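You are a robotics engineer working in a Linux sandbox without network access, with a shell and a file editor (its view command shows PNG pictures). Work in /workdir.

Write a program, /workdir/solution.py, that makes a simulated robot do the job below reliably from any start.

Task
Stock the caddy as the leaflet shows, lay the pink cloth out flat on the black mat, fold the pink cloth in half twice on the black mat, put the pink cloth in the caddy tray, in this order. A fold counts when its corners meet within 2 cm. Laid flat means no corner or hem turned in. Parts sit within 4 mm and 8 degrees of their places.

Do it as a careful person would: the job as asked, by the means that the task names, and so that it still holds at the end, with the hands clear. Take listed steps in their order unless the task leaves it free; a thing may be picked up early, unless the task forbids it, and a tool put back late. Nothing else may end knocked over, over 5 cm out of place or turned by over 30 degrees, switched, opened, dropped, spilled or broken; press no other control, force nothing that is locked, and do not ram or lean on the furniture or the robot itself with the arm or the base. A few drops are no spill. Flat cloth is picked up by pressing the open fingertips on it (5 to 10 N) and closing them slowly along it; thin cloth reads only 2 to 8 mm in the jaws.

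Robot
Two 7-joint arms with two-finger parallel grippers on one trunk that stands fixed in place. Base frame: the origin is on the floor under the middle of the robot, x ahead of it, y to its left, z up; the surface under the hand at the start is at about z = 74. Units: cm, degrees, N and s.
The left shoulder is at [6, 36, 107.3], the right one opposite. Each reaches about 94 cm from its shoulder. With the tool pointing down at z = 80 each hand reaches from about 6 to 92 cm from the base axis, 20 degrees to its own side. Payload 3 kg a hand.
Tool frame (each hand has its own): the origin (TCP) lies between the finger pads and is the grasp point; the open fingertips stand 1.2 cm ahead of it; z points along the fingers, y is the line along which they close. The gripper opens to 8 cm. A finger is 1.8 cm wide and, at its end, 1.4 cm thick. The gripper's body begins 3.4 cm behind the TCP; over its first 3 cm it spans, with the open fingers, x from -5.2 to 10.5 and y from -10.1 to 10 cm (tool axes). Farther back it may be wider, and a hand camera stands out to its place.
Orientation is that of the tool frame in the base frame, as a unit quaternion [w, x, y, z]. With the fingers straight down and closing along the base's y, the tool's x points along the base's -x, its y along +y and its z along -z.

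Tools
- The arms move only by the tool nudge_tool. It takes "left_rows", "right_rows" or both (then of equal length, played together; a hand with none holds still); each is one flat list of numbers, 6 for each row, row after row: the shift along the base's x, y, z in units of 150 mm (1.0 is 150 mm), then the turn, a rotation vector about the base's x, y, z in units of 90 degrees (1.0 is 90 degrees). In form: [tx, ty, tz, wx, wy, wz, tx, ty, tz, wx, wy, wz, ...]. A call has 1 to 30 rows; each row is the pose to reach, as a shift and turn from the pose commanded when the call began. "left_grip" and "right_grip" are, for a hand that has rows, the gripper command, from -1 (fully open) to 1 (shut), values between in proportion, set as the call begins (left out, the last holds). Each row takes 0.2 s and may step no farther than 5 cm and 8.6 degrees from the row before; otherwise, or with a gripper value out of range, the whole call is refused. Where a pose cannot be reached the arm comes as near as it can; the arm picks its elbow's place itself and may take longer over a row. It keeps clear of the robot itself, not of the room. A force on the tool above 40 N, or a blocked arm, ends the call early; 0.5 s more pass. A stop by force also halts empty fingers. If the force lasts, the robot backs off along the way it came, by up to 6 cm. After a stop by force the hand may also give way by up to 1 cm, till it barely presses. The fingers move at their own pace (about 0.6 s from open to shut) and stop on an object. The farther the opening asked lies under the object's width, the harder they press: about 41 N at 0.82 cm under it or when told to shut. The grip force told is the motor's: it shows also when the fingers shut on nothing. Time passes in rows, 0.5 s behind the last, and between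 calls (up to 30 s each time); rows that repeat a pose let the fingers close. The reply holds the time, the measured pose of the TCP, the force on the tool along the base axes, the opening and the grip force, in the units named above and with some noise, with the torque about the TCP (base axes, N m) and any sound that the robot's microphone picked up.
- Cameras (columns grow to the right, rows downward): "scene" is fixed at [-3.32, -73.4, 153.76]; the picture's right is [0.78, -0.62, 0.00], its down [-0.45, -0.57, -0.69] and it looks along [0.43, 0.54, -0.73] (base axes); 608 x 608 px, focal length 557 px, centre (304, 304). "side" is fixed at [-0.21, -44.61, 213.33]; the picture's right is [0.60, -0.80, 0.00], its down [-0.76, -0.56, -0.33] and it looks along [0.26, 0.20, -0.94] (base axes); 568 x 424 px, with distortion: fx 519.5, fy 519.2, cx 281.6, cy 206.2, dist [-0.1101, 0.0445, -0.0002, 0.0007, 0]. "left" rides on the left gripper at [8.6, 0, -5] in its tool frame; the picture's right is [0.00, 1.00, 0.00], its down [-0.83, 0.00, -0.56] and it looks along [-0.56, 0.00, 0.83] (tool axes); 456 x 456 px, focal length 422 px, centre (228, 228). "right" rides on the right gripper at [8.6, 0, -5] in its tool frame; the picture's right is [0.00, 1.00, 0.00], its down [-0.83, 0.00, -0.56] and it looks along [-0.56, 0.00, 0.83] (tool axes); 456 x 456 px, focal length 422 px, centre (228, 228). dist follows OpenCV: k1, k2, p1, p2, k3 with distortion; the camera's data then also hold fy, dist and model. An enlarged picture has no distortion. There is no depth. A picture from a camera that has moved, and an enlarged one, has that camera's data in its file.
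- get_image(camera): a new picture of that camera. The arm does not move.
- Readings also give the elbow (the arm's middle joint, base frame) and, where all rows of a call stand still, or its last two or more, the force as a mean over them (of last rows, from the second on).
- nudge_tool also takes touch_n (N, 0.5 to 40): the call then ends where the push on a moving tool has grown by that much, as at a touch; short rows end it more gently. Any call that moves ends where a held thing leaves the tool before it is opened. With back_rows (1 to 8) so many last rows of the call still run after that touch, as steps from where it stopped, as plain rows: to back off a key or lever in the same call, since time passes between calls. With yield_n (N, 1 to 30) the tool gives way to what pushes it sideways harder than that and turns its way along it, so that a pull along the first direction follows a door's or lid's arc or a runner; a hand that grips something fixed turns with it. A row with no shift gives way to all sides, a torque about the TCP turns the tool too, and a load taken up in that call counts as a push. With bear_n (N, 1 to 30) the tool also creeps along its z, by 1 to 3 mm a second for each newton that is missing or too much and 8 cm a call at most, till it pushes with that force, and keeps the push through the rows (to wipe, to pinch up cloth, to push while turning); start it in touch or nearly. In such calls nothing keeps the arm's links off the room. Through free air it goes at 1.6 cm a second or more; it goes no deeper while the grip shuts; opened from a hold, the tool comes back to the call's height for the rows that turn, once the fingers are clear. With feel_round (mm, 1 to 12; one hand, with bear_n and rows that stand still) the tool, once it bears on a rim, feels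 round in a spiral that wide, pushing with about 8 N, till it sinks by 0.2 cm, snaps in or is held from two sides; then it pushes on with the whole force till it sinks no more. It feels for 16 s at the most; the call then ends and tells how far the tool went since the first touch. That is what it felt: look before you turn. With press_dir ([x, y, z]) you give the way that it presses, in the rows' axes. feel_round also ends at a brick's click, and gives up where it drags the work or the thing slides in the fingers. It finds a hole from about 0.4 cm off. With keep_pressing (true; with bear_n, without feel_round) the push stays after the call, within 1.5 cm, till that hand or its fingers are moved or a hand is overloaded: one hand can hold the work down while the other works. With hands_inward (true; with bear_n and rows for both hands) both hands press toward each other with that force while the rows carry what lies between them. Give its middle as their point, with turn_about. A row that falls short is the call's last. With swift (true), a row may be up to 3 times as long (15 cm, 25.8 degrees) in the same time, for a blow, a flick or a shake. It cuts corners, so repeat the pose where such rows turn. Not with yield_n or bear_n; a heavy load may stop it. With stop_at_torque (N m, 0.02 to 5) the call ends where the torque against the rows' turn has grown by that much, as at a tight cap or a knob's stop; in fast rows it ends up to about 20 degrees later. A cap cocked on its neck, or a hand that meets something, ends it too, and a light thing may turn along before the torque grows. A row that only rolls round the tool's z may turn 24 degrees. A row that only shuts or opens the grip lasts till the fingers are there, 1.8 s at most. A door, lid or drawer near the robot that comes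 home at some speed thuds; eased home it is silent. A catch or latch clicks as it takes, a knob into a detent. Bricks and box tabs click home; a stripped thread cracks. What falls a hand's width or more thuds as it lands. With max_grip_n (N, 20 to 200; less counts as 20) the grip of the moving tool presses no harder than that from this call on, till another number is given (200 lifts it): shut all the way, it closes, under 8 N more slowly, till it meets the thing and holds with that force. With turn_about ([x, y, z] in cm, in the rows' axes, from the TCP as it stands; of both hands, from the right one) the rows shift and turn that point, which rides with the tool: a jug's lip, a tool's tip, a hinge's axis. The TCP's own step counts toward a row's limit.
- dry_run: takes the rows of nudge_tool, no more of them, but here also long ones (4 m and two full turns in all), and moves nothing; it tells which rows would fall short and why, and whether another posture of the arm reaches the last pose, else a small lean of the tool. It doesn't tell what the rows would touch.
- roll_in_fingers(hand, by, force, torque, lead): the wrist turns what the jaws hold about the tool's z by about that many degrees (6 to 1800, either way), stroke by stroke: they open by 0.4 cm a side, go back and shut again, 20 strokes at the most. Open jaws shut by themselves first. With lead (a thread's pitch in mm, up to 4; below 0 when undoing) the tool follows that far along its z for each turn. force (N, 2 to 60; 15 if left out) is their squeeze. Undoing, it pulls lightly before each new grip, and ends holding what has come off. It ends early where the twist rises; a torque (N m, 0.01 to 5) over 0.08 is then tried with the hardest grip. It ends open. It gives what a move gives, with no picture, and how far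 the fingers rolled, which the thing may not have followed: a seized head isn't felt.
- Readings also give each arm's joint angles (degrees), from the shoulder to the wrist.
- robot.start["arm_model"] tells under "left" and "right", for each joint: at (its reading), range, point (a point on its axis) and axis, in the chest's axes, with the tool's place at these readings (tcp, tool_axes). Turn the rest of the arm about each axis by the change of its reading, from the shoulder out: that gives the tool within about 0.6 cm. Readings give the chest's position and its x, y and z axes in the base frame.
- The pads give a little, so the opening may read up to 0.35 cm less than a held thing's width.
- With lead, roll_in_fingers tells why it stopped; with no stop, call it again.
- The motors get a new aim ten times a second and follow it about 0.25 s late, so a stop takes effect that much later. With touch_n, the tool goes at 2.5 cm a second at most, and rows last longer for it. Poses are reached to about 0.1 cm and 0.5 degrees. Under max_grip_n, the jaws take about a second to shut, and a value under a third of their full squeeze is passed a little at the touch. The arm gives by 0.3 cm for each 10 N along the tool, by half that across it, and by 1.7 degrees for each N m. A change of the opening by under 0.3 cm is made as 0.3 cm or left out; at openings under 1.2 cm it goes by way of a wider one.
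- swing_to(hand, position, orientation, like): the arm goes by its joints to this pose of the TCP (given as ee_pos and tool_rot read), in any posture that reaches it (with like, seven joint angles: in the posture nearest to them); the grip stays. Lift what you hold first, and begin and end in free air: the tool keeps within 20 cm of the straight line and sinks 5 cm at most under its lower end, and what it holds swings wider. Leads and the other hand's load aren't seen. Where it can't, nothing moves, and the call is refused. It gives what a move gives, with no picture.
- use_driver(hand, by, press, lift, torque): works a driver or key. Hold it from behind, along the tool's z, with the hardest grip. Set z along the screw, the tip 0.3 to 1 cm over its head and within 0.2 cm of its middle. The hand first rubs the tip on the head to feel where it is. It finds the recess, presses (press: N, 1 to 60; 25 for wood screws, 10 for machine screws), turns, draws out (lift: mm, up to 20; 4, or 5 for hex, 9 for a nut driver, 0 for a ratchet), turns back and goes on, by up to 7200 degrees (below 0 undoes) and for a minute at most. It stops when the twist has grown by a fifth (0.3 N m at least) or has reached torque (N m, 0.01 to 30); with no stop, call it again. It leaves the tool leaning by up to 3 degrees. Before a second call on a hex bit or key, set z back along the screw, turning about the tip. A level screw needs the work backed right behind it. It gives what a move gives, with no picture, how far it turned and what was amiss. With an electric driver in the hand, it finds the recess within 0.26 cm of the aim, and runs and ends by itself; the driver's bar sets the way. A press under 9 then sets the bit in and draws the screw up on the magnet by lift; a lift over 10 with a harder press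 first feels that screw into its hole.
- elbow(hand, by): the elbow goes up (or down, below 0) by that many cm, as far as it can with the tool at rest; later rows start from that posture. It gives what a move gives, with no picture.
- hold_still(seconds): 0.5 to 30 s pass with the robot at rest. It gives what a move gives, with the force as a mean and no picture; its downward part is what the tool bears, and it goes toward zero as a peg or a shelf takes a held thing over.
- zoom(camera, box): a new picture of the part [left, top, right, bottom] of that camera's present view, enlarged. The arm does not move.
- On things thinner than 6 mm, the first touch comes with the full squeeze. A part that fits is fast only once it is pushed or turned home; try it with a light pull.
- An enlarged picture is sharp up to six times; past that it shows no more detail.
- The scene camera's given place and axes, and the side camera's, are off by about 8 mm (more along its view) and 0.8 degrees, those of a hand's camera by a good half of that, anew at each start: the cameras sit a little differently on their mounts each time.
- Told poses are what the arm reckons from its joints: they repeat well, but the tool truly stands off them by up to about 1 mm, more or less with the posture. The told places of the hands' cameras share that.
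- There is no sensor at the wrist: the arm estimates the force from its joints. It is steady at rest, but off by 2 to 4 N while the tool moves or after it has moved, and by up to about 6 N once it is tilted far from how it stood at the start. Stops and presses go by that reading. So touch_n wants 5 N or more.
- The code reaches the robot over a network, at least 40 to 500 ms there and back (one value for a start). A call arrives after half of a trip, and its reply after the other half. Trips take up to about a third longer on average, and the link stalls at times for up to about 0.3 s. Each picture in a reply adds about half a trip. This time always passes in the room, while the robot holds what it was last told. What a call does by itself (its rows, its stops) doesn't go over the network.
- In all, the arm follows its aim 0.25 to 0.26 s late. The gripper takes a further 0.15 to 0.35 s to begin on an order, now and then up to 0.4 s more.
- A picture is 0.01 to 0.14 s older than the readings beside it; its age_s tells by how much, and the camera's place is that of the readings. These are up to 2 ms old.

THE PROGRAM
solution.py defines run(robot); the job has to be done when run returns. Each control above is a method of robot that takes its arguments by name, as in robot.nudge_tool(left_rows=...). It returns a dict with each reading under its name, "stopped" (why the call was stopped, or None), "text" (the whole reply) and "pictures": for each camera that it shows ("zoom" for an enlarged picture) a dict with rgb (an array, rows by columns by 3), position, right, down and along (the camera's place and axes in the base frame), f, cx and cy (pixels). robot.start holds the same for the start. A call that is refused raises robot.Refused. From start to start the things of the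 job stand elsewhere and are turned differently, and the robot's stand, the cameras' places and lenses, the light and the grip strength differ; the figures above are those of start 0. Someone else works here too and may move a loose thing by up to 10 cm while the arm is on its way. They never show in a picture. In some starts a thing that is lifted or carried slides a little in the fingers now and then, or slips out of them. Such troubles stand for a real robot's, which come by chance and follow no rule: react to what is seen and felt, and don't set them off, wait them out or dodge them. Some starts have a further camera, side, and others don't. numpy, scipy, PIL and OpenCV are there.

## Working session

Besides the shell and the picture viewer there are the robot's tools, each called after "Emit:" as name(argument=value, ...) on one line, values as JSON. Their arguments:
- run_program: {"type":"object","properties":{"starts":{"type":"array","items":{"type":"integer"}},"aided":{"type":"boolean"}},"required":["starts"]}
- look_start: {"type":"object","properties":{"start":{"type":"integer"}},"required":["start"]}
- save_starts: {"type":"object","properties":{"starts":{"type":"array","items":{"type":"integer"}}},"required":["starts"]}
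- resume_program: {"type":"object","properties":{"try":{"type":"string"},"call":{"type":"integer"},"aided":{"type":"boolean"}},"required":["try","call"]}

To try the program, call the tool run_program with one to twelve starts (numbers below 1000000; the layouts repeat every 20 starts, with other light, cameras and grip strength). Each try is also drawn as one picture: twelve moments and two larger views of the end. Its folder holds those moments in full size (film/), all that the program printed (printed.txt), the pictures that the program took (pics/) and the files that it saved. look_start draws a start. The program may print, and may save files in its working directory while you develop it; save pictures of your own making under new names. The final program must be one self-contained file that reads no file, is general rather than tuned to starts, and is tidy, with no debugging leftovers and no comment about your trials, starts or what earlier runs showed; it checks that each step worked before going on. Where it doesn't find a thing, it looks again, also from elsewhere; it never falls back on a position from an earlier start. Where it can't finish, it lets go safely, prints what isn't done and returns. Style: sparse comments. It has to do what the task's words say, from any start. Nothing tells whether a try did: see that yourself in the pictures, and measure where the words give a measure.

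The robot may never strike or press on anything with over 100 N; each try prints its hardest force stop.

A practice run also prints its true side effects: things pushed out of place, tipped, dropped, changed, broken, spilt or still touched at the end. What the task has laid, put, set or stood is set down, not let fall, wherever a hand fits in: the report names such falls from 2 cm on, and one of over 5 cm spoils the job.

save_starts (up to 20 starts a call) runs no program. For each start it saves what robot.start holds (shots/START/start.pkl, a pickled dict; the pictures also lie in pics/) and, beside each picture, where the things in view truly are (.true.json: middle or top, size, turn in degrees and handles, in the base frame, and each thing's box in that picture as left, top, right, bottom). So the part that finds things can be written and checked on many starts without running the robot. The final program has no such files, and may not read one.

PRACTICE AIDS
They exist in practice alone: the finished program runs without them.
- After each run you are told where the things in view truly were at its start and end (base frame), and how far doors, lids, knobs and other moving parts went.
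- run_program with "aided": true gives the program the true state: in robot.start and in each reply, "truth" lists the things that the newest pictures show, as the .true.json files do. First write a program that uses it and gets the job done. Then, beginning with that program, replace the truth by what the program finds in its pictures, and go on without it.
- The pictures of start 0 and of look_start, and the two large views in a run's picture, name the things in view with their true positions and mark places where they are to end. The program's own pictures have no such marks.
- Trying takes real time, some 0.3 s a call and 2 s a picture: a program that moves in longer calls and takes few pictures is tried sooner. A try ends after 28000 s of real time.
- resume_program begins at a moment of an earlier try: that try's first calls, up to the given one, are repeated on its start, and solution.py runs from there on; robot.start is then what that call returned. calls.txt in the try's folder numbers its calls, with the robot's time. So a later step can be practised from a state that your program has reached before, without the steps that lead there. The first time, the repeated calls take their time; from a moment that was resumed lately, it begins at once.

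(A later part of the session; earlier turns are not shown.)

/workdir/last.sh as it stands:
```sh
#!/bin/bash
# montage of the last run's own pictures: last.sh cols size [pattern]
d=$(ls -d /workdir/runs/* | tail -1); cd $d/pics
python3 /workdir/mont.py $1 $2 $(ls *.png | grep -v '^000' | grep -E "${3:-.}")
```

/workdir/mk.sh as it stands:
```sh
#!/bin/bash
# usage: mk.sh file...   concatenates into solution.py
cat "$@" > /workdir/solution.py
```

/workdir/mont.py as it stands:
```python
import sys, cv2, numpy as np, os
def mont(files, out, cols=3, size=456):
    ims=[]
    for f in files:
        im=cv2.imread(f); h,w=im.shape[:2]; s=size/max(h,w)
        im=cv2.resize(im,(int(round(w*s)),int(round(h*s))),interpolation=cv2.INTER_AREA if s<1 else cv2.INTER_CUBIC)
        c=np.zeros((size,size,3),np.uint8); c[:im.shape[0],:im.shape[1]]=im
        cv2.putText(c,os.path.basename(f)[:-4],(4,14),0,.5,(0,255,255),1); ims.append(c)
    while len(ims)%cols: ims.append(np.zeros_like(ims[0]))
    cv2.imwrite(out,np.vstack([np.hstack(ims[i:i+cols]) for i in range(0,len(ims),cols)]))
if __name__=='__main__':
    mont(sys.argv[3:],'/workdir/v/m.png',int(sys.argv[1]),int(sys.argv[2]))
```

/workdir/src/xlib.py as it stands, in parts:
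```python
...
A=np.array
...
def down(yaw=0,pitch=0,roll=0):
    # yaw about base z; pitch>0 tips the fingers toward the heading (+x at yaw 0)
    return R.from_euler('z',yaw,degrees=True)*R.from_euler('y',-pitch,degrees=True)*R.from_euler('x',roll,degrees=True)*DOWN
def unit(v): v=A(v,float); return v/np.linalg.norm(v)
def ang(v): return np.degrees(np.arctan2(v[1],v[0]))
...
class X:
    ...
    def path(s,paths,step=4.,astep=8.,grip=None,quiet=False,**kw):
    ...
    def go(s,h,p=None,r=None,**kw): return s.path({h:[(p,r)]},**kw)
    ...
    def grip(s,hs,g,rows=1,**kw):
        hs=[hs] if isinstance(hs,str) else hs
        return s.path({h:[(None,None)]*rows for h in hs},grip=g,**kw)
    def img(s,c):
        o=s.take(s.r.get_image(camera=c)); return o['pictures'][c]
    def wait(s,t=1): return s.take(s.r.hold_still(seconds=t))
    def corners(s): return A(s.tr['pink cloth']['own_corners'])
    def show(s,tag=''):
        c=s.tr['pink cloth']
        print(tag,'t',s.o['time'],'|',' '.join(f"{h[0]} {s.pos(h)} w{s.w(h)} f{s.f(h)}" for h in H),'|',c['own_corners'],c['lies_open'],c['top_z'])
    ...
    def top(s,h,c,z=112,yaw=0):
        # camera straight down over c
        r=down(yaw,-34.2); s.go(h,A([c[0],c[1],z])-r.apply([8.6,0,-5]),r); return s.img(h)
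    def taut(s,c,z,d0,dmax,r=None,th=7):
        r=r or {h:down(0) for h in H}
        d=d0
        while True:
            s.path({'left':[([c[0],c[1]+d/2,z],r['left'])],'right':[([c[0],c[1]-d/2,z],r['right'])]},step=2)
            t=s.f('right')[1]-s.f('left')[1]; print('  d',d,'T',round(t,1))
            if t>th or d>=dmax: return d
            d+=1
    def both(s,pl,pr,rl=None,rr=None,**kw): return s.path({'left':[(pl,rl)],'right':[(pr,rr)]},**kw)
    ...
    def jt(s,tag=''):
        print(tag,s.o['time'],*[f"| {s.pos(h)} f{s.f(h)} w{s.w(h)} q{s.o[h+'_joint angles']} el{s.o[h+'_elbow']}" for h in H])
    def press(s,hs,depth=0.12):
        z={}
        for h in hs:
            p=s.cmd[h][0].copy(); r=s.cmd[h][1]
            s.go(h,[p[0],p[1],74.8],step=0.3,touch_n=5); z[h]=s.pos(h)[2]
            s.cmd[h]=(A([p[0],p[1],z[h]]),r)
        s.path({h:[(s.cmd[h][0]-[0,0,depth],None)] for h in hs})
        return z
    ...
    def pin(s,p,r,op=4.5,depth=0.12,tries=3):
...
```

View /workdir/v/m.png

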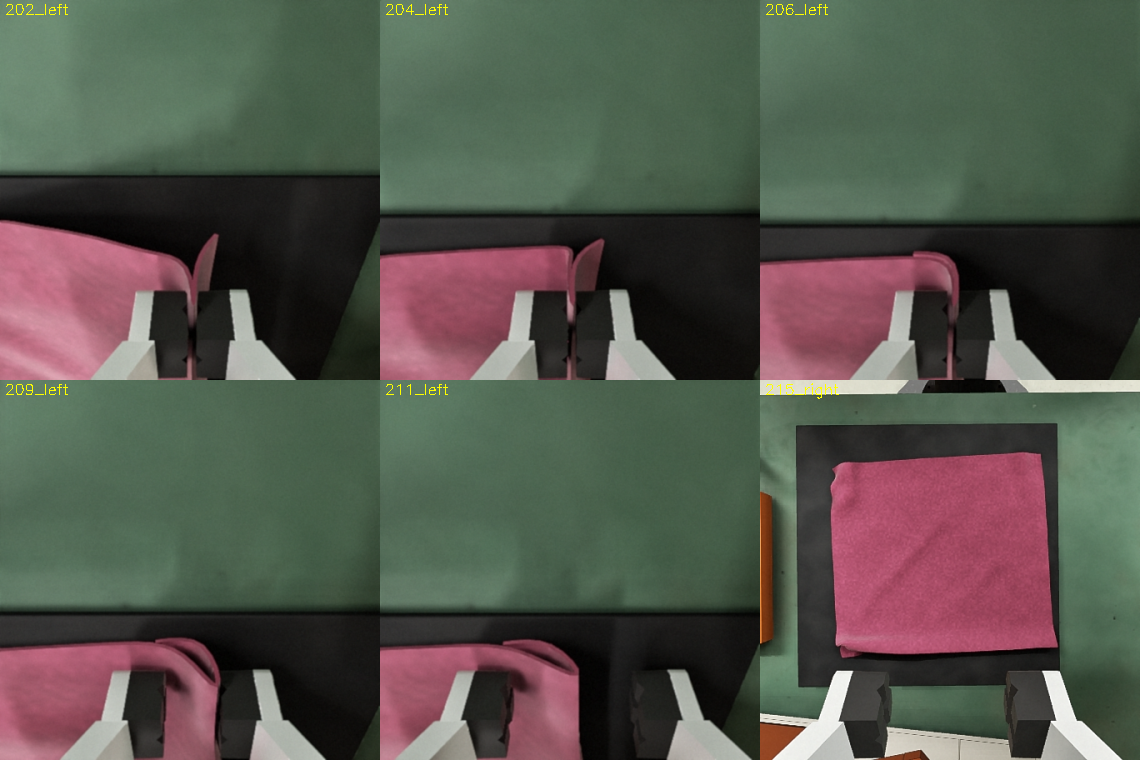

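```bash
cd /workdir && python3 -c "
import cv2
im=cv2.imread('runs/024_start0/pics/215_right.png')[60:360,60:380]
cv2.imwrite('v/a.png',cv2.resize(im,None,fx=3,fy=3,interpolation=cv2.INTER_CUBIC))"
```

```text
(no output)
```

View /workdir/v/a.png

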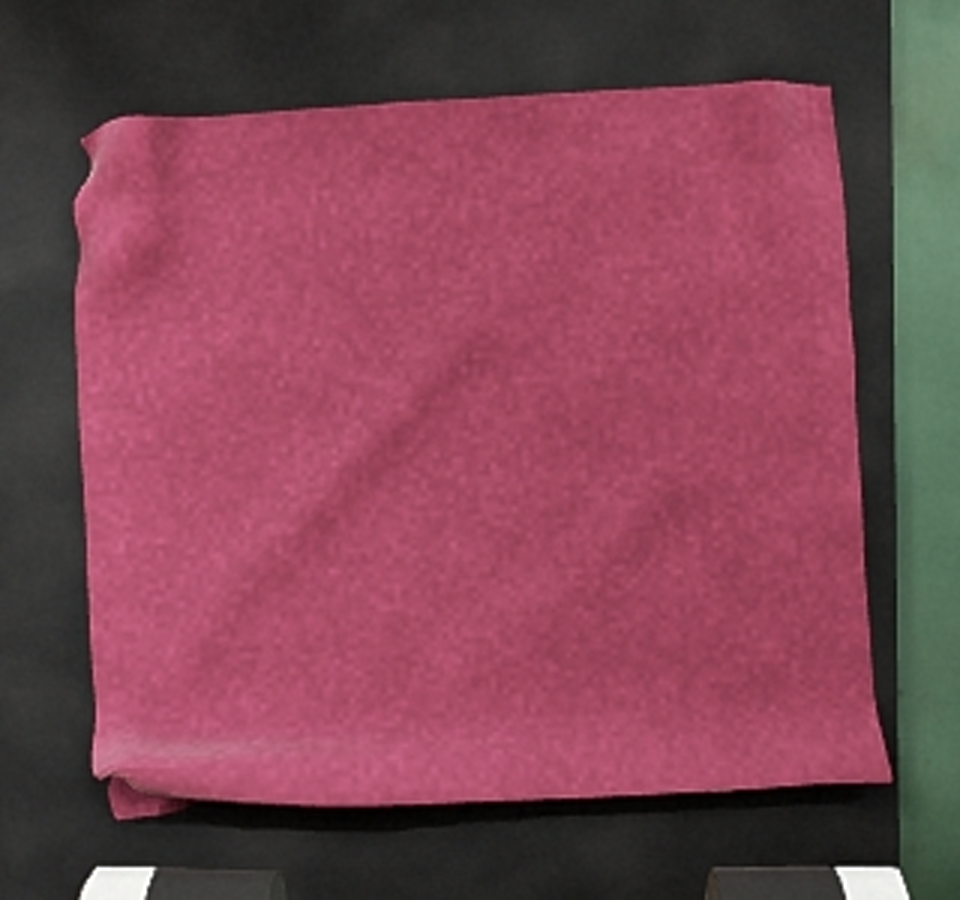

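```bash
cd /workdir
cat > src/e.py <<'EOF'
def run(robot):
    x=X(robot)
    x.img('right')
    k=x.corners(); e=unit(k[2]-k[3]); e[2]=0; n=A([e[1],-e[0],0]); a=ang(e)-90
    op=5.5; s=0.3+op/2
    r={'left':down(-90),'right':down(90)}
    x.both([50,12,95],[50,-20,95],r['left'],r['right'])
    if not x.pin({'left':k[2]+n*s-e*1.4,'right':k[3]+n*s+e*1.4},{'left':down(a-90),'right':down(a+90)},op): return
    x.img('left');x.img('right');x.show()
    x.path({h:[(x.cmd[h][0]+[3,0,8],None)] for h in H},step=2); x.img('left');x.img('right'); x.show()
    d=x.taut([55,-6],108,25,30,r=r,th=5)
    x.img('scene'); x.show(); x.jt()
    d-=0.7
    def P(L,**k): x.path({'left':[([a,-6+d/2,b],None) for a,b in L],'right':[([a,-6-d/2,b],None) for a,b in L]},**k)
    P([(66,108),(66,103),(57,93),(46,83),(41,79.5),(37.5,77.8)],step=2); x.img('left');x.img('right'); x.show()
    P([(38.3,76.4)],step=1); x.img('left');x.img('right'); x.show()
    x.press(H,0.08); x.show()
    for g in (1.5,3,4.5):
        x.path({h:[(x.cmd[h][0]+[-0.75,0,0],None)] for h in H},grip=g)
        x.img('left');x.img('right'); x.show()
    x.path({h:[(x.cmd[h][0]+[0,0,15],None)] for h in H}); x.go('left',[40,35,105],down(0)); x.top('right',[50,-5],z=122); x.show()
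EOF
./mk.sh src/xlib.py src/e.py; tail -1 runs/024_start0/calls.txt
```

```text
171 323.6 s get_image
```

Emit:
resume_program(try="024_start0", call=171, aided=true)

```text
start 0: the program ran to its end; ended at 376 s after 39 calls; force stops 0; side effects: none; picture: runs/025_start0/film.png
truly, at the start (base frame, cm): spray bottle middle [41.8, -59.6, 79.7], turned 163.0 degrees; glue stick middle [34.1, -53.5, 78.6], turned 84.0 degrees; oil dropper middle [36.2, -37.7, 78.4], turned -85.0 degrees; tube of nozzle needles middle [34.7, -31.7, 78.3], turned -90.0 degrees; pink cloth middle [56.8, 28.4, 76.0], its own corners [[45.3, 24.0, 74.1], [56.9, 26.7, 74.1], [64.9, 39.3, 74.1], [56.2, 21.8, 74.1]], 25% lying open; black mat top [48.2, -8.0, 74.3], turned -90.0 degrees; caddy tray top [49.7, -44.5, 74.7], turned -90.0 degrees; leaflet middle [81.2, -15.0, 87.3], turned -97.0 degrees; cleaning caddy middle [49.7, -41.8, 75.6], turned -90.0 degrees
truly, at the end (base frame, cm): spray bottle middle [41.8, -59.6, 79.7], turned 163.0 degrees; glue stick middle [34.1, -53.5, 78.6], turned 84.0 degrees; oil dropper middle [36.2, -37.7, 78.4], turned -85.0 degrees; tube of nozzle needles middle [34.7, -31.7, 78.3], turned -90.0 degrees; pink cloth middle [46.9, -6.3, 74.6], its own corners [[60.9, -21.0, 75.3], [61.1, 8.2, 74.4], [37.4, 8.7, 75.3], [36.4, -20.2, 75.0]], 88% lying open; black mat top [48.2, -8.0, 74.3], turned -90.0 degrees; caddy tray top [49.7, -44.5, 74.7], turned -90.0 degrees; leaflet middle [81.2, -15.0, 87.3], turned -97.0 degrees
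   pin 0 {'left': np.float64(75.69), 'right': np.float64(75.64)} [0.3, 0.33]
 t 338.6 | l [37.8   6.38 76.48] w0.3 f[ 0.9 -2.2 -1.8] r [ 39.54 -19.07  76.4 ] w0.33 f[-0.1 -1.  -1.5] | [[62.3, -19.4, 74.4], [58.5, 9.1, 74.4], [37.7, 7.7, 75.2], [38.2, -20.7, 75.3]] 0.79 76.9
 t 341.0 | l [40.77  6.38 84.45] w0.3 f[ 0.7 -2.9 -0.9] r [ 42.55 -19.09  84.51] w0.33 f[ 0.2  0.5 -1.1] | [[62.2, -19.3, 74.4], [58.5, 9.1, 74.4], [40.6, 7.7, 83.1], [41.4, -20.8, 82.5]] 0.65 84.8
  d 25 T -0.2
  d 26 T 2.6
  d 27 T 11.7
 t 347.3 | l [ 55.04   7.33 108.02] w0.3 f[-0.9 -5.  -1.3] r [ 55.05 -19.27 108.03] w0.33 f[ 0.6  6.7 -2.6] | [[55.3, -21.1, 83.5], [54.4, 8.0, 83.4], [55.0, 8.6, 106.7], [53.6, -20.4, 106.5]] 0.07 108.3
 347.3 | [ 55.04   7.33 108.02] f[-0.9 -5.  -1.3] w0.3 q[8.1, 3.2, 22.6, 113.6, -1.4, 63.2, -58.7] el[14.8, 31.5, 138.4] | [ 55.05 -19.27 108.03] f[ 0.6  6.7 -2.6] w0.33 q[55.4, -6.5, -35.6, 123.3, -4.0, 62.3, -68.3] el[11.69, -36.2, 139.5]
 t 354.4 | l [37.55  7.17 77.82] w0.3 f[ 0.5 -2.1 -1.2] r [ 37.53 -19.21  77.8 ] w0.33 f[-0.1  3.1 -0.8] | [[60.9, -21.0, 75.3], [61.1, 8.2, 74.4], [37.5, 8.5, 76.5], [36.2, -20.4, 76.0]] 0.85 78.1
 t 356.2 | l [38.4   7.08 76.71] w0.3 f[-3.4 -3.   7.1] r [ 38.21 -19.1   76.48] w0.33 f[-3.1  0.2  8.2] | [[60.9, -21.0, 75.3], [61.1, 8.2, 74.4], [38.3, 8.4, 75.4], [36.8, -20.4, 75.2]] 0.83 77.1
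 t 360.2 | l [38.35  7.08 76.76] w0.3 f[-1.  -2.5  0.3] r [ 38.26 -19.15  76.46] w0.33 f[-1.3  1.2  2.7] | [[60.9, -21.0, 75.3], [61.1, 8.2, 74.4], [38.3, 8.3, 75.4], [36.8, -20.4, 75.2]] 0.83 77.1
 t 361.7 | l [37.63  7.13 76.62] w1.48 f[ 0.  -1.6 -2.1] r [ 37.55 -19.15  76.41] w1.52 f[ 1.6 -1.9  0.7] | [[60.9, -21.0, 75.3], [61.1, 8.2, 74.4], [37.9, 8.7, 75.4], [36.4, -20.2, 75.1]] 0.86 77.1
 t 363.8 | l [36.85  7.15 76.63] w3.0 f[-0.5 -1.5 -1.4] r [ 36.78 -19.14  76.43] w3.03 f[ 1.6 -0.5  0.3] | [[60.9, -21.0, 75.3], [61.1, 8.2, 74.4], [37.4, 8.7, 75.3], [36.5, -20.2, 74.9]] 0.88 76.9
 t 365.8 | l [36.12  7.14 76.61] w4.48 f[ 0.1 -1.6  0. ] r [ 36.04 -19.17  76.41] w4.51 f[ 1.  -0.8  0.9] | [[60.9, -21.0, 75.3], [61.1, 8.2, 74.4], [37.4, 8.7, 75.3], [36.5, -20.2, 74.9]] 0.88 76.9
 t 375.2 | l [ 40.    34.93 105.07] w4.48 f[ 1.   0.  -1.2] r [ 54.24  -4.96 113.  ] w4.51 f[-2.5 -1.  -2.3] | [[60.9, -21.0, 75.3], [61.1, 8.2, 74.4], [37.4, 8.7, 75.3], [36.4, -20.2, 75.0]] 0.88 77.2
```

```bash
cd /workdir && ./last.sh 6 260 '_(left|right|scene)'
```

```text
(no output)
```

View /workdir/v/m.png

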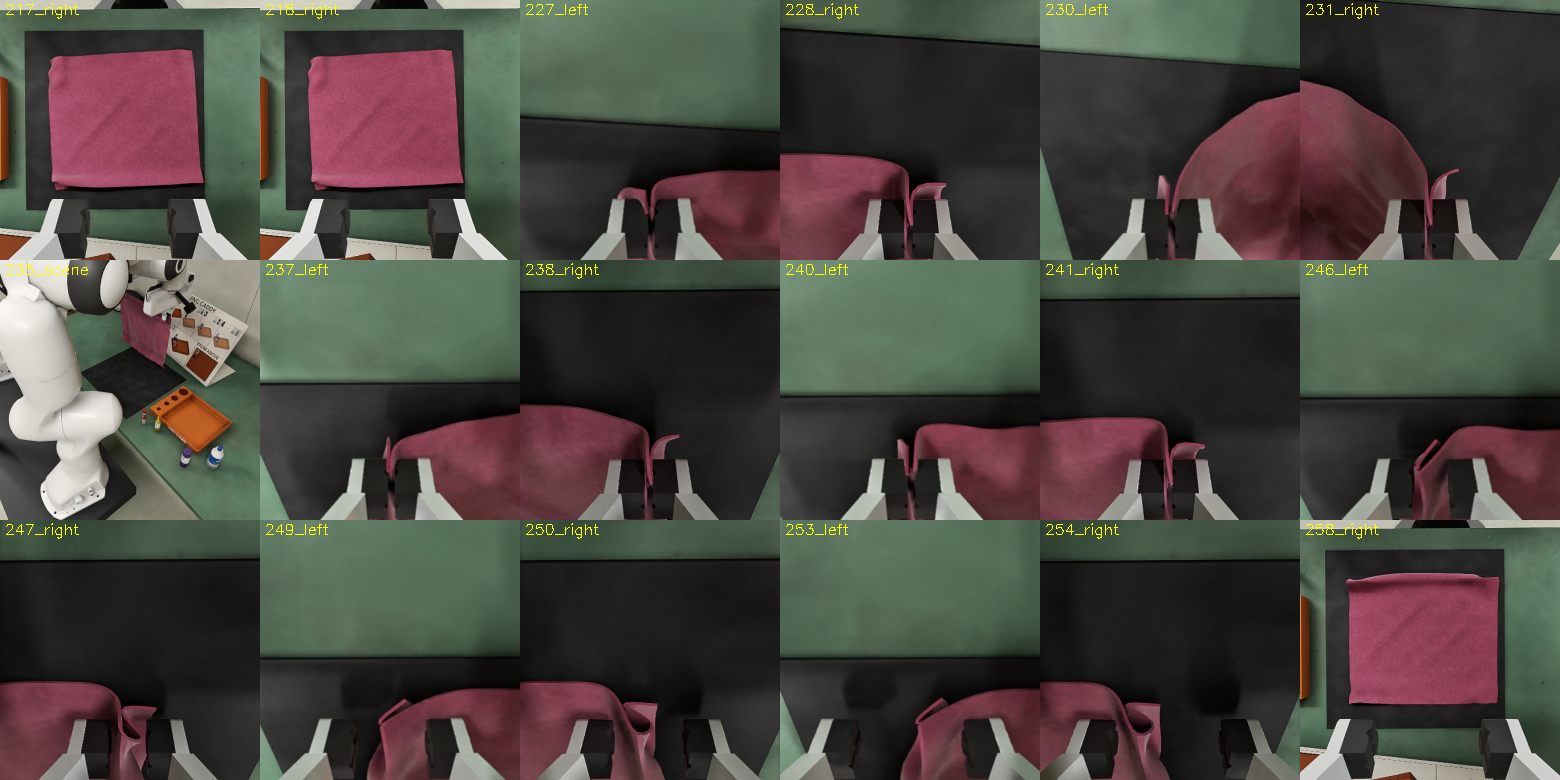

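```bash
cd /workdir && cat > src/e.py <<'EOF'
def run(robot):
    x=X(robot)
    x.go('right',[40,-40,105],down(0))
    x.go('left',[38,24,86],down(-90,0))
    x.go('left',[38,20,80],down(-90,20)); x.img('left'); x.show()
    x.go('left',[38,24,90],down(-90,0))
    x.go('left',[40,14,88],down(90-180,-0)); x.img('left'); x.show()
    x.go('left',[38,-6,90],down(0,-20)); x.img('left'); x.show()
    x.wait(30); x.img('left'); x.show()
    x.go('left',[60,-6,90],down(0,-20)); x.img('left'); x.show()
EOF
./mk.sh src/xlib.py src/e.py; tail -1 runs/025_start0/calls.txt
```

```text
210 375.4 s get_image
```

Emit:
resume_program(try="025_start0", call=210, aided=true)

```text
start 0: the program ran to its end; ended at 424 s after 13 calls; force stops 0; side effects: none; picture: runs/026_start0/film.png
truly, at the start (base frame, cm): spray bottle middle [41.8, -59.6, 79.7], turned 163.0 degrees; glue stick middle [34.1, -53.5, 78.6], turned 84.0 degrees; oil dropper middle [36.2, -37.7, 78.4], turned -85.0 degrees; tube of nozzle needles middle [34.7, -31.7, 78.3], turned -90.0 degrees; pink cloth middle [56.8, 28.4, 76.0], its own corners [[45.3, 24.0, 74.1], [56.9, 26.7, 74.1], [64.9, 39.3, 74.1], [56.2, 21.8, 74.1]], 25% lying open; black mat top [48.2, -8.0, 74.3], turned -90.0 degrees; caddy tray top [49.7, -44.5, 74.7], turned -90.0 degrees; leaflet middle [81.2, -15.0, 87.3], turned -97.0 degrees; cleaning caddy middle [49.7, -41.8, 75.6], turned -90.0 degrees
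truly, at the end (base frame, cm): spray bottle middle [41.8, -59.6, 79.7], turned 163.0 degrees; glue stick middle [34.1, -53.5, 78.6], turned 84.0 degrees; oil dropper middle [36.2, -37.7, 78.4], turned -85.0 degrees; tube of nozzle needles middle [34.7, -31.7, 78.3], turned -90.0 degrees; pink cloth middle [46.9, -6.3, 74.6], its own corners [[60.9, -21.0, 75.3], [61.1, 8.2, 74.4], [37.4, 8.7, 75.3], [36.4, -20.2, 75.0]], 88% lying open; black mat top [48.2, -8.0, 74.3], turned -90.0 degrees; caddy tray top [49.7, -44.5, 74.7], turned -90.0 degrees; leaflet middle [81.2, -15.0, 87.3], turned -97.0 degrees; cleaning caddy middle [49.7, -41.8, 75.6], turned -90.0 degrees
 t 383.7 | l [37.99 20.06 80.  ] w4.48 f[ 0.7 -2.5 -1.4] r [ 40.01 -39.97 105.05] w4.51 f[-1.1  1.1 -2.6] | [[60.9, -21.0, 75.3], [61.1, 8.2, 74.4], [37.4, 8.7, 75.3], [36.4, -20.2, 75.0]] 0.88 77.2
 t 386.8 | l [39.96 13.94 88.02] w4.48 f[-0.7 -0.1 -1.4] r [ 39.98 -39.96 105.05] w4.51 f[ 0.7 -0.4 -0.2] | [[60.9, -21.0, 75.3], [61.1, 8.2, 74.4], [37.4, 8.7, 75.3], [36.4, -20.2, 75.0]] 0.88 77.2
 t 390.3 | l [38.   -6.02 90.03] w4.48 f[ 0.1 -1.  -0.1] r [ 40.03 -39.95 105.03] w4.51 f[ 0.3 -0.3 -0.6] | [[60.9, -21.0, 75.3], [61.1, 8.2, 74.4], [37.4, 8.7, 75.3], [36.4, -20.2, 75.0]] 0.88 77.2
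 t 421.3 | l [38.   -5.97 90.  ] w4.48 f[ 0.1 -1.5  0. ] r [ 40.03 -39.95 105.03] w4.51 f[-0.2 -0.1 -0.4] | [[60.9, -21.0, 75.3], [61.1, 8.2, 74.4], [37.4, 8.7, 75.3], [36.4, -20.2, 75.0]] 0.88 77.2
 t 423.6 | l [59.99 -6.   89.96] w4.48 f[-1.4 -2.1 -0.4] r [ 40.02 -39.96 105.03] w4.51 f[ 0.8 -1.3  0.2] | [[60.9, -21.0, 75.3], [61.1, 8.2, 74.4], [37.4, 8.7, 75.3], [36.4, -20.2, 75.0]] 0.88 77.2
```

```bash
cd /workdir && ./last.sh 3 456 '_(left|right|scene)'
```

```text
(no output)
```

View /workdir/v/m.png

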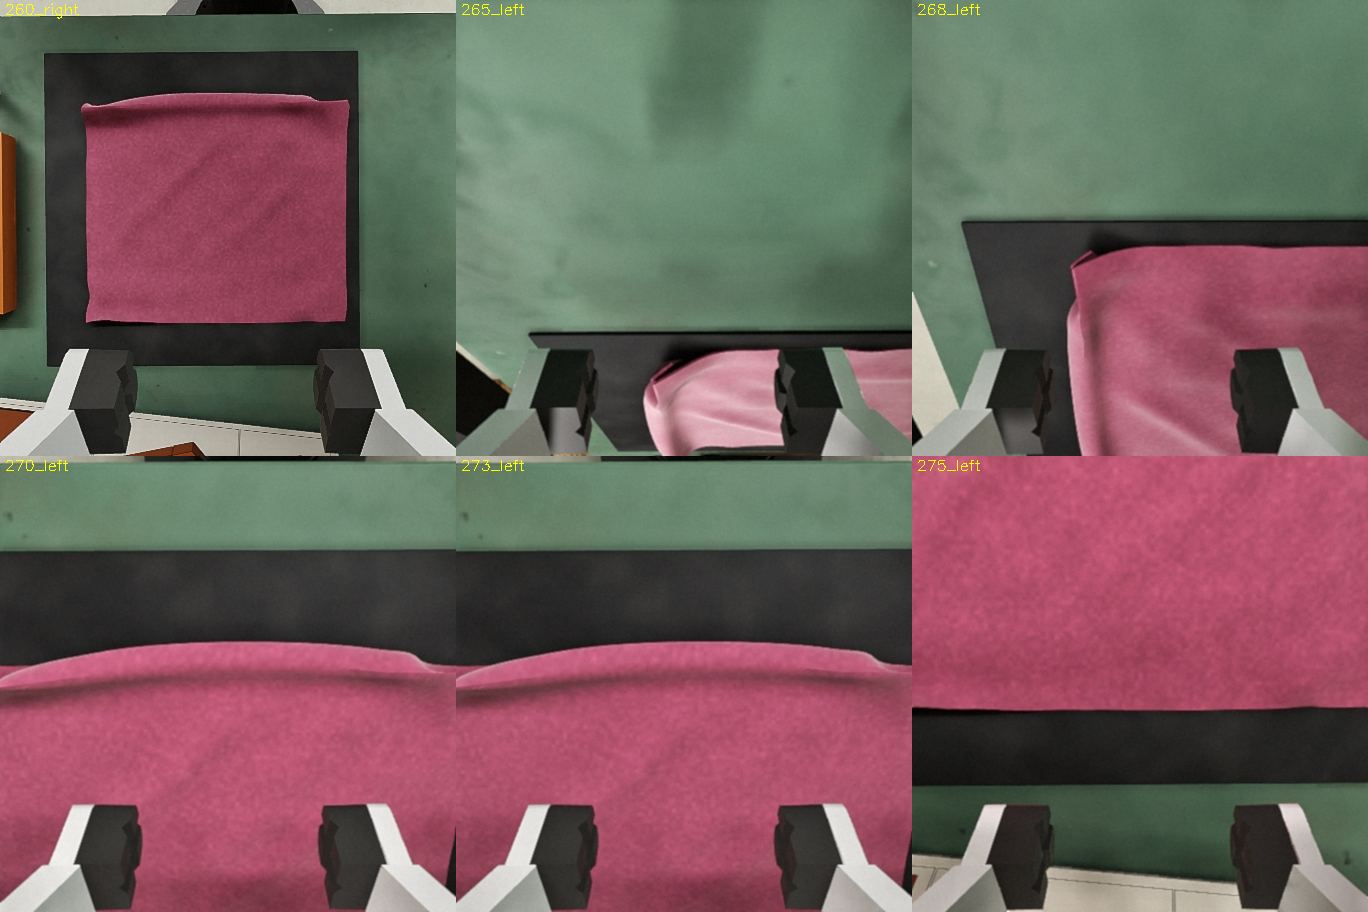

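```bash
cd /workdir && cat > src/e.py <<'EOF'
def run(robot):
    x=X(robot)
    d=27.3
    def P(L,**k): x.path({'left':[([a,-6+d/2,b],None) for a,b in L],'right':[([a,-6-d/2,b],None) for a,b in L]},**k)
    def see(): x.img('left'); x.img('right'); x.show()
    P([(29,103),(38,93),(49,83),(54,79.5),(57.5,78.6)],step=2); see()
    P([(56.5,77.2),(55.3,76.3)],step=1); see()
    x.grip(H,0,rows=3,bear_n=5); see()
    for g in (1.5,3,4.5):
        x.path({h:[(x.cmd[h][0]+[0.75,0,0],None)] for h in H},grip=g,bear_n=5); see()
    x.path({h:[(x.cmd[h][0]+[2,0,0],None)] for h in H},bear_n=5,step=0.5); see()
    x.path({h:[(x.cmd[h][0]+[0,0,15],None)] for h in H}); x.go('left',[40,35,105],down(0)); x.top('right',[50,-5],z=122); x.show()
EOF
./mk.sh src/xlib.py src/e.py
```

```text
(no output)
```

Emit:
resume_program(try="022_start0", call=157, aided=true)

```text
start 0: the program ran to its end; ended at 325 s after 25 calls; force stops 0; side effects: none; picture: runs/027_start0/film.png
truly, at the start (base frame, cm): spray bottle middle [41.8, -59.6, 79.7], turned 163.0 degrees; glue stick middle [34.1, -53.5, 78.6], turned 84.0 degrees; oil dropper middle [36.2, -37.7, 78.4], turned -85.0 degrees; tube of nozzle needles middle [34.7, -31.7, 78.3], turned -90.0 degrees; pink cloth middle [56.8, 28.4, 76.0], its own corners [[45.3, 24.0, 74.1], [56.9, 26.7, 74.1], [64.9, 39.3, 74.1], [56.2, 21.8, 74.1]], 25% lying open; black mat top [48.2, -8.0, 74.3], turned -90.0 degrees; caddy tray top [49.7, -44.5, 74.7], turned -90.0 degrees; leaflet middle [81.2, -15.0, 87.3], turned -97.0 degrees; cleaning caddy middle [49.7, -41.8, 75.6], turned -90.0 degrees
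truly, at the end (base frame, cm): spray bottle middle [41.8, -59.6, 79.7], turned 163.0 degrees; glue stick middle [34.1, -53.5, 78.6], turned 84.0 degrees; oil dropper middle [36.2, -37.7, 78.4], turned -85.0 degrees; tube of nozzle needles middle [34.7, -31.7, 78.3], turned -90.0 degrees; pink cloth middle [48.7, -6.1, 74.6], its own corners [[59.6, -19.8, 74.4], [59.1, 8.5, 75.0], [35.1, 8.2, 74.9], [35.8, -20.7, 75.1]], 81% lying open; black mat top [48.2, -8.0, 74.3], turned -90.0 degrees; caddy tray top [49.7, -44.5, 74.7], turned -90.0 degrees; leaflet middle [81.2, -15.0, 87.3], turned -97.0 degrees
 t 303.0 | l [57.5   7.76 78.67] w0.22 f[-0.7 -6.7  0.3] r [ 57.49 -19.66  78.54] w0.85 f[-0.8  4.2  1.7] | [[58.5, -20.2, 75.4], [58.3, 9.3, 76.0], [33.0, 7.4, 74.7], [34.8, -20.6, 75.3]] 0.85 78.8
 t 305.2 | l [55.35  7.77 76.36] w0.22 f[ 0.8 -4.4  0.6] r [ 55.33 -19.63  76.33] w0.85 f[1.1 3.  1.4] | [[57.1, -20.5, 74.4], [56.7, 9.3, 74.4], [33.0, 7.4, 74.7], [34.8, -20.6, 75.3]] 0.81 76.6
 t 307.1 | l [55.31  7.72 76.14] w0.22 f[-1.4 -4.8  2.3] r [ 55.34 -19.68  76.02] w0.85 f[0.8 3.3 1.1] | [[57.1, -20.5, 74.4], [56.8, 9.3, 74.4], [33.0, 7.4, 74.7], [34.8, -20.6, 75.3]] 0.81 76.4
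 t 309.2 | l [56.1   7.91 76.  ] w1.55 f[-0.3 -1.4 -1.5] r [ 56.08 -19.9   76.01] w1.44 f[ 0.5 -0.2 -0.2] | [[58.2, -20.1, 74.4], [57.7, 9.1, 74.4], [33.2, 7.5, 74.7], [35.0, -20.8, 75.3]] 0.83 76.8
 t 311.3 | l [56.84  7.92 76.02] w3.03 f[ 1.3 -1.8 -0.6] r [ 56.8  -19.84  75.78] w2.96 f[-0.6  1.3  1. ] | [[58.9, -19.9, 74.4], [58.0, 8.9, 74.5], [33.4, 7.5, 74.9], [35.5, -21.1, 75.3]] 0.83 76.7
 t 313.4 | l [57.61  7.89 75.77] w4.55 f[ 1.1 -1.3 -1. ] r [ 57.6  -19.84  75.67] w4.48 f[1.6 0.7 1.1] | [[59.6, -19.7, 74.4], [58.0, 8.8, 74.5], [33.4, 7.6, 74.9], [35.5, -21.0, 75.3]] 0.83 77.0
 t 315.6 | l [59.55  7.88 75.66] w4.59 f[-2.3 -1.   5.3] r [ 59.59 -19.88  75.63] w4.48 f[-1.5 -2.2  7.4] | [[59.6, -19.7, 74.4], [60.0, 8.4, 74.4], [35.1, 8.2, 74.9], [35.7, -20.7, 75.1]] 0.82 77.3
 t 324.9 | l [ 40.04  35.   104.73] w4.55 f[-1.9 -1.7 -1.9] r [ 54.35  -4.95 112.86] w4.48 f[-2.6  0.4 -0.7] | [[59.6, -19.8, 74.4], [59.1, 8.5, 75.0], [35.1, 8.2, 74.9], [35.8, -20.7, 75.1]] 0.81 77.1
```

```bash
cd /workdir && ./last.sh 4 300 '_(left|right)'
```

```text
(no output)
```

View /workdir/v/m.png

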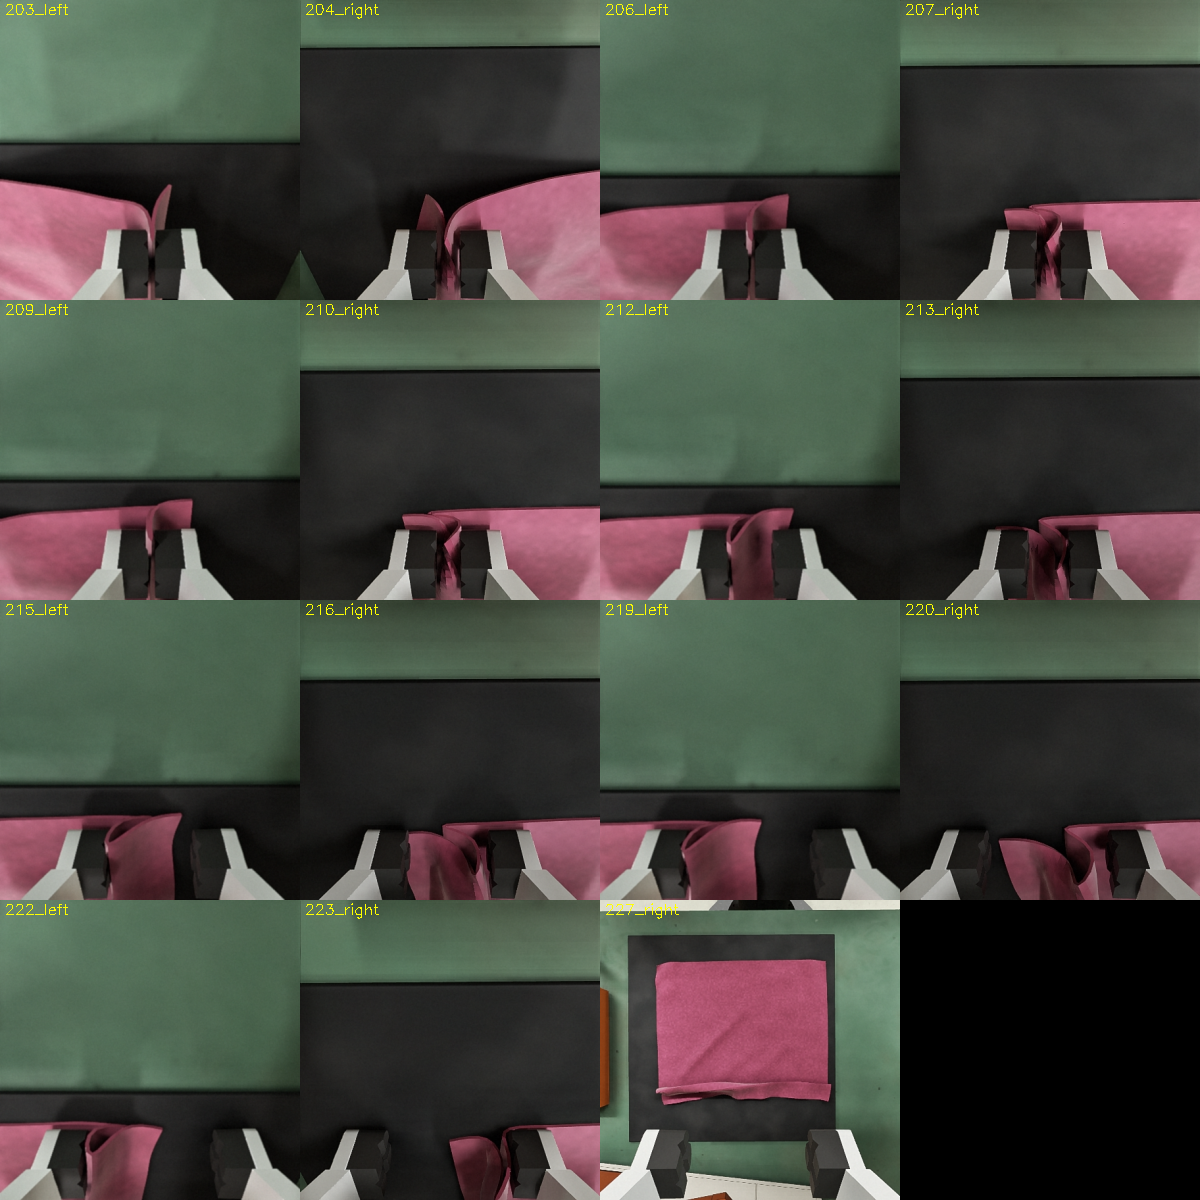

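```bash
cd /workdir && cat > src/e.py <<'EOF'
def run(robot):
    x=X(robot)
    x.img('right')
    def see(): x.img('left'); x.img('right'); x.show()
    k=x.corners()
    r={'left':down(-90,0,0),'right':down(90,0,0)}
    x.both([55,12,95],[55,-20,95],r['left'],r['right'])
    p={'left':k[1]+[0.2,-1.2,0],'right':k[0]+[0.2,1.2,0]}
    x.path({h:[([p[h][0],p[h][1],82],r[h]),([p[h][0],p[h][1],76.2],r[h])] for h in p},grip=0)
    x.grip(H,0,rows=5,bear_n=5); see()
    for i in range(3):
        x.path({h:[(x.cmd[h][0]+[1.6,0,0],None)] for h in H},step=0.4,bear_n=5); see()
    x.path({h:[(x.cmd[h][0]+[0,0,15],None)] for h in H}); x.go('left',[40,35,105],down(0)); x.top('right',[50,-5],z=122); x.show()
EOF
./mk.sh src/xlib.py src/e.py; tail -1 runs/027_start0/calls.txt
```

```text
182 325.1 s get_image
```

Emit:
resume_program(try="027_start0", call=182, aided=true)

```text
start 0: the program ran to its end; ended at 350 s after 19 calls; force stops 0; side effects: none; picture: runs/028_start0/film.png
truly, at the start (base frame, cm): spray bottle middle [41.8, -59.6, 79.7], turned 163.0 degrees; glue stick middle [34.1, -53.5, 78.6], turned 84.0 degrees; oil dropper middle [36.2, -37.7, 78.4], turned -85.0 degrees; tube of nozzle needles middle [34.7, -31.7, 78.3], turned -90.0 degrees; pink cloth middle [56.8, 28.4, 76.0], its own corners [[45.3, 24.0, 74.1], [56.9, 26.7, 74.1], [64.9, 39.3, 74.1], [56.2, 21.8, 74.1]], 25% lying open; black mat top [48.2, -8.0, 74.3], turned -90.0 degrees; caddy tray top [49.7, -44.5, 74.7], turned -90.0 degrees; leaflet middle [81.2, -15.0, 87.3], turned -97.0 degrees; cleaning caddy middle [49.7, -41.8, 75.6], turned -90.0 degrees
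truly, at the end (base frame, cm): spray bottle middle [41.8, -59.6, 79.7], turned 163.0 degrees; glue stick middle [34.1, -53.5, 78.6], turned 84.0 degrees; oil dropper middle [36.2, -37.7, 78.4], turned -85.0 degrees; tube of nozzle needles middle [34.7, -31.7, 78.3], turned -90.0 degrees; pink cloth middle [49.3, -6.0, 74.7], its own corners [[63.0, -19.5, 74.4], [63.3, 8.1, 74.4], [35.1, 8.2, 74.9], [35.8, -20.7, 75.1]], 89% lying open; black mat top [48.2, -8.0, 74.3], turned -90.0 degrees; caddy tray top [49.7, -44.5, 74.7], turned -90.0 degrees; leaflet middle [81.8, -14.9, 87.3], turned -96.0 degrees
 t 334.1 | l [59.33  7.26 75.79] w0.0 f[-1.8 -0.1  5.7] r [ 59.78 -18.64  75.63] w0.0 f[-0.9  0.6  5.7] | [[59.6, -19.8, 74.3], [59.2, 8.5, 74.5], [35.1, 8.2, 74.9], [35.8, -20.7, 75.1]] 0.81 77.0
 t 336.3 | l [60.76  7.27 75.68] w0.0 f[-0.9 -2.1  1.9] r [ 61.32 -18.67  75.65] w0.0 f[-2.   0.3  0.1] | [[60.7, -19.8, 74.3], [60.6, 8.5, 74.3], [35.1, 8.2, 74.9], [35.8, -20.7, 75.1]] 0.83 77.3
 t 338.6 | l [62.3   7.21 75.64] w0.0 f[-3.8 -2.1  4. ] r [ 62.91 -18.64  75.63] w0.0 f[-2.6 -1.1  3.4] | [[62.2, -19.8, 74.3], [62.0, 8.4, 74.3], [35.1, 8.2, 74.9], [35.8, -20.7, 75.1]] 0.88 77.1
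 t 340.8 | l [63.94  7.19 75.61] w0.0 f[-7.3 -0.3  6.2] r [ 64.6  -18.62  75.48] w0.0 f[ 0.  -0.5  1. ] | [[63.0, -19.5, 74.4], [63.6, 8.4, 74.3], [35.1, 8.2, 74.9], [35.8, -20.7, 75.1]] 0.89 77.0
 t 349.5 | l [ 40.12  35.09 104.78] w0.0 f[ 0.2 -1.7 -0.5] r [ 54.29  -4.98 113.06] w0.0 f[ 0.6 -2.1 -0.2] | [[63.0, -19.5, 74.4], [63.3, 8.1, 74.4], [35.1, 8.2, 74.9], [35.8, -20.7, 75.1]] 0.89 77.2
```

```bash
cd /workdir && ./last.sh 4 300 '_(left|right)'
```

```text
(no output)
```

View /workdir/v/m.png

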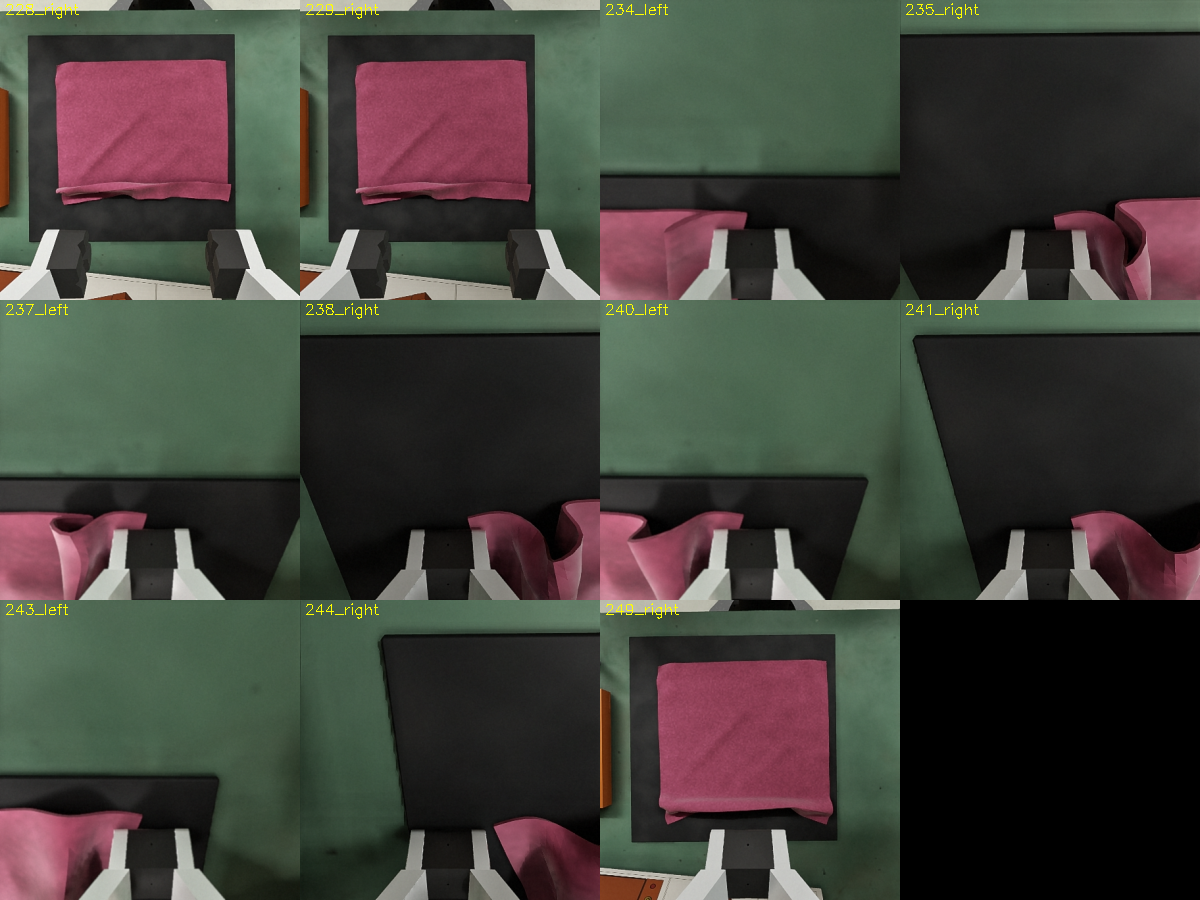

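```bash
cd /workdir && cat runs/014_start0/printed.txt | tail -5; ls runs/014_start0/pics | tail -3; cat runs/021_start0/printed.txt | tail -3; python3 mont.py 2 456 $(ls runs/014_start0/pics/*.png | tail -1) $(ls runs/021_start0/pics/*.png | tail -1)
```

```text
  d 24 T 10.5
 t 149.8 | l [ 47.89   5.86 112.03] w0.22 f[ 0.5 -6.3 -1.3] r [ 47.87 -17.9  111.74] w0.3 f[ 1.6  4.2 -1.3] | [[46.5, -22.8, 88.6], [47.6, 5.8, 86.7], [47.2, 7.4, 109.8], [48.3, -18.5, 109.3]] 0.17 112.4
 t 158.9 | l [37.04  5.62 76.15] w0.22 f[ 2.8 -3.   1.8] r [ 36.97 -17.62  75.85] w0.3 f[2.  1.5 3.1] | [[56.6, -23.3, 75.3], [59.7, 5.9, 74.8], [37.2, 7.5, 74.6], [38.0, -18.6, 74.5]] 0.77 76.5
 t 161.4 | l [36.97  5.67 76.05] w5.03 f[ 0.5 -2.3 -0.3] r [ 36.87 -17.69  75.78] w5.03 f[-0.5  1.1  1.3] | [[56.6, -23.2, 75.3], [59.3, 6.0, 74.8], [38.6, 8.5, 74.4], [39.7, -19.7, 74.5]] 0.77 76.4
 t 169.8 | l [ 40.01  34.97 104.96] w5.03 f[-1.  -1.1 -1.7] r [ 54.22  -5.01 112.71] w5.03 f[-1.7  2.5 -0.3] | [[56.6, -23.2, 75.3], [59.3, 6.0, 74.8], [38.7, 8.5, 74.4], [39.8, -19.8, 74.6]] 0.77 76.7
117_side.png
122_right.json
122_right.png
 t 255.4 | l [35.07  4.18 76.39] w0.22 f[ 1.2 -1.6 -0.4] r [ 35.02 -17.27  76.33] w0.3 f[-0.8  1.7  1.8] | [[62.2, -20.4, 75.3], [61.7, 8.6, 75.2], [34.4, 4.3, 74.4], [34.6, -17.7, 74.4]] 0.92 76.4
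 t 263.9 | l [35.06  4.19 75.87] w4.51 f[-0.4 -2.7  1. ] r [ 35.05 -17.07  75.77] w4.51 f[ 0.5 -0.1 -0.1] | [[62.0, -20.4, 75.3], [61.6, 8.6, 75.2], [34.9, 5.3, 74.4], [34.6, -18.2, 74.4]] 0.91 76.9
 t 271.5 | l [ 40.06  34.93 105.02] w4.51 f[-0.7 -2.3 -0.5] r [ 54.41  -4.77 112.99] w4.51 f[-2.1  0.1 -0.5] | [[62.0, -20.4, 75.3], [61.6, 8.6, 75.2], [34.9, 5.3, 74.4], [34.6, -18.2, 74.4]] 0.91 76.9
```

View /workdir/v/m.png

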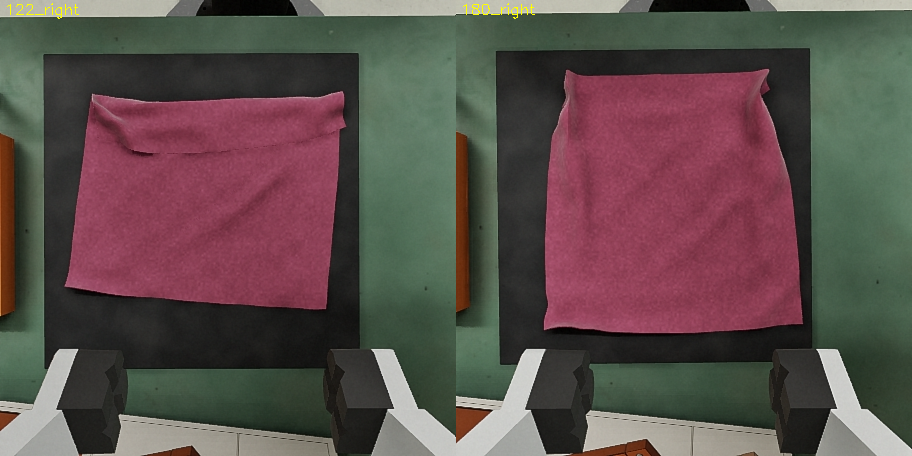

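```bash
cd /workdir && cat > src/e.py <<'EOF'
def run(robot):
    x=X(robot)
    def see(): x.img('left'); x.img('right'); x.show()
    r={'left':down(-90,0,0),'right':down(90,0,0)}
    x.both([50,12,95],[50,-20,95],r['left'],r['right'])
    p={'left':A([46,4.5]),'right':A([46,-16])}
    x.path({h:[([p[h][0],p[h][1],82],r[h]),([p[h][0],p[h][1],76.4],r[h])] for h in p},grip=0)
    print(x.press(H,-0.15)); see()
    for i in range(5):
        x.path({h:[(x.cmd[h][0]+[-3.5,0,0],None)] for h in H},step=1); see()
    x.path({h:[(x.cmd[h][0]+[0,0,15],None)] for h in H}); x.go('left',[40,35,105],down(0)); x.top('right',[50,-5],z=122); x.show()
EOF
./mk.sh src/xlib.py src/e.py
```

```text
(no output)
```

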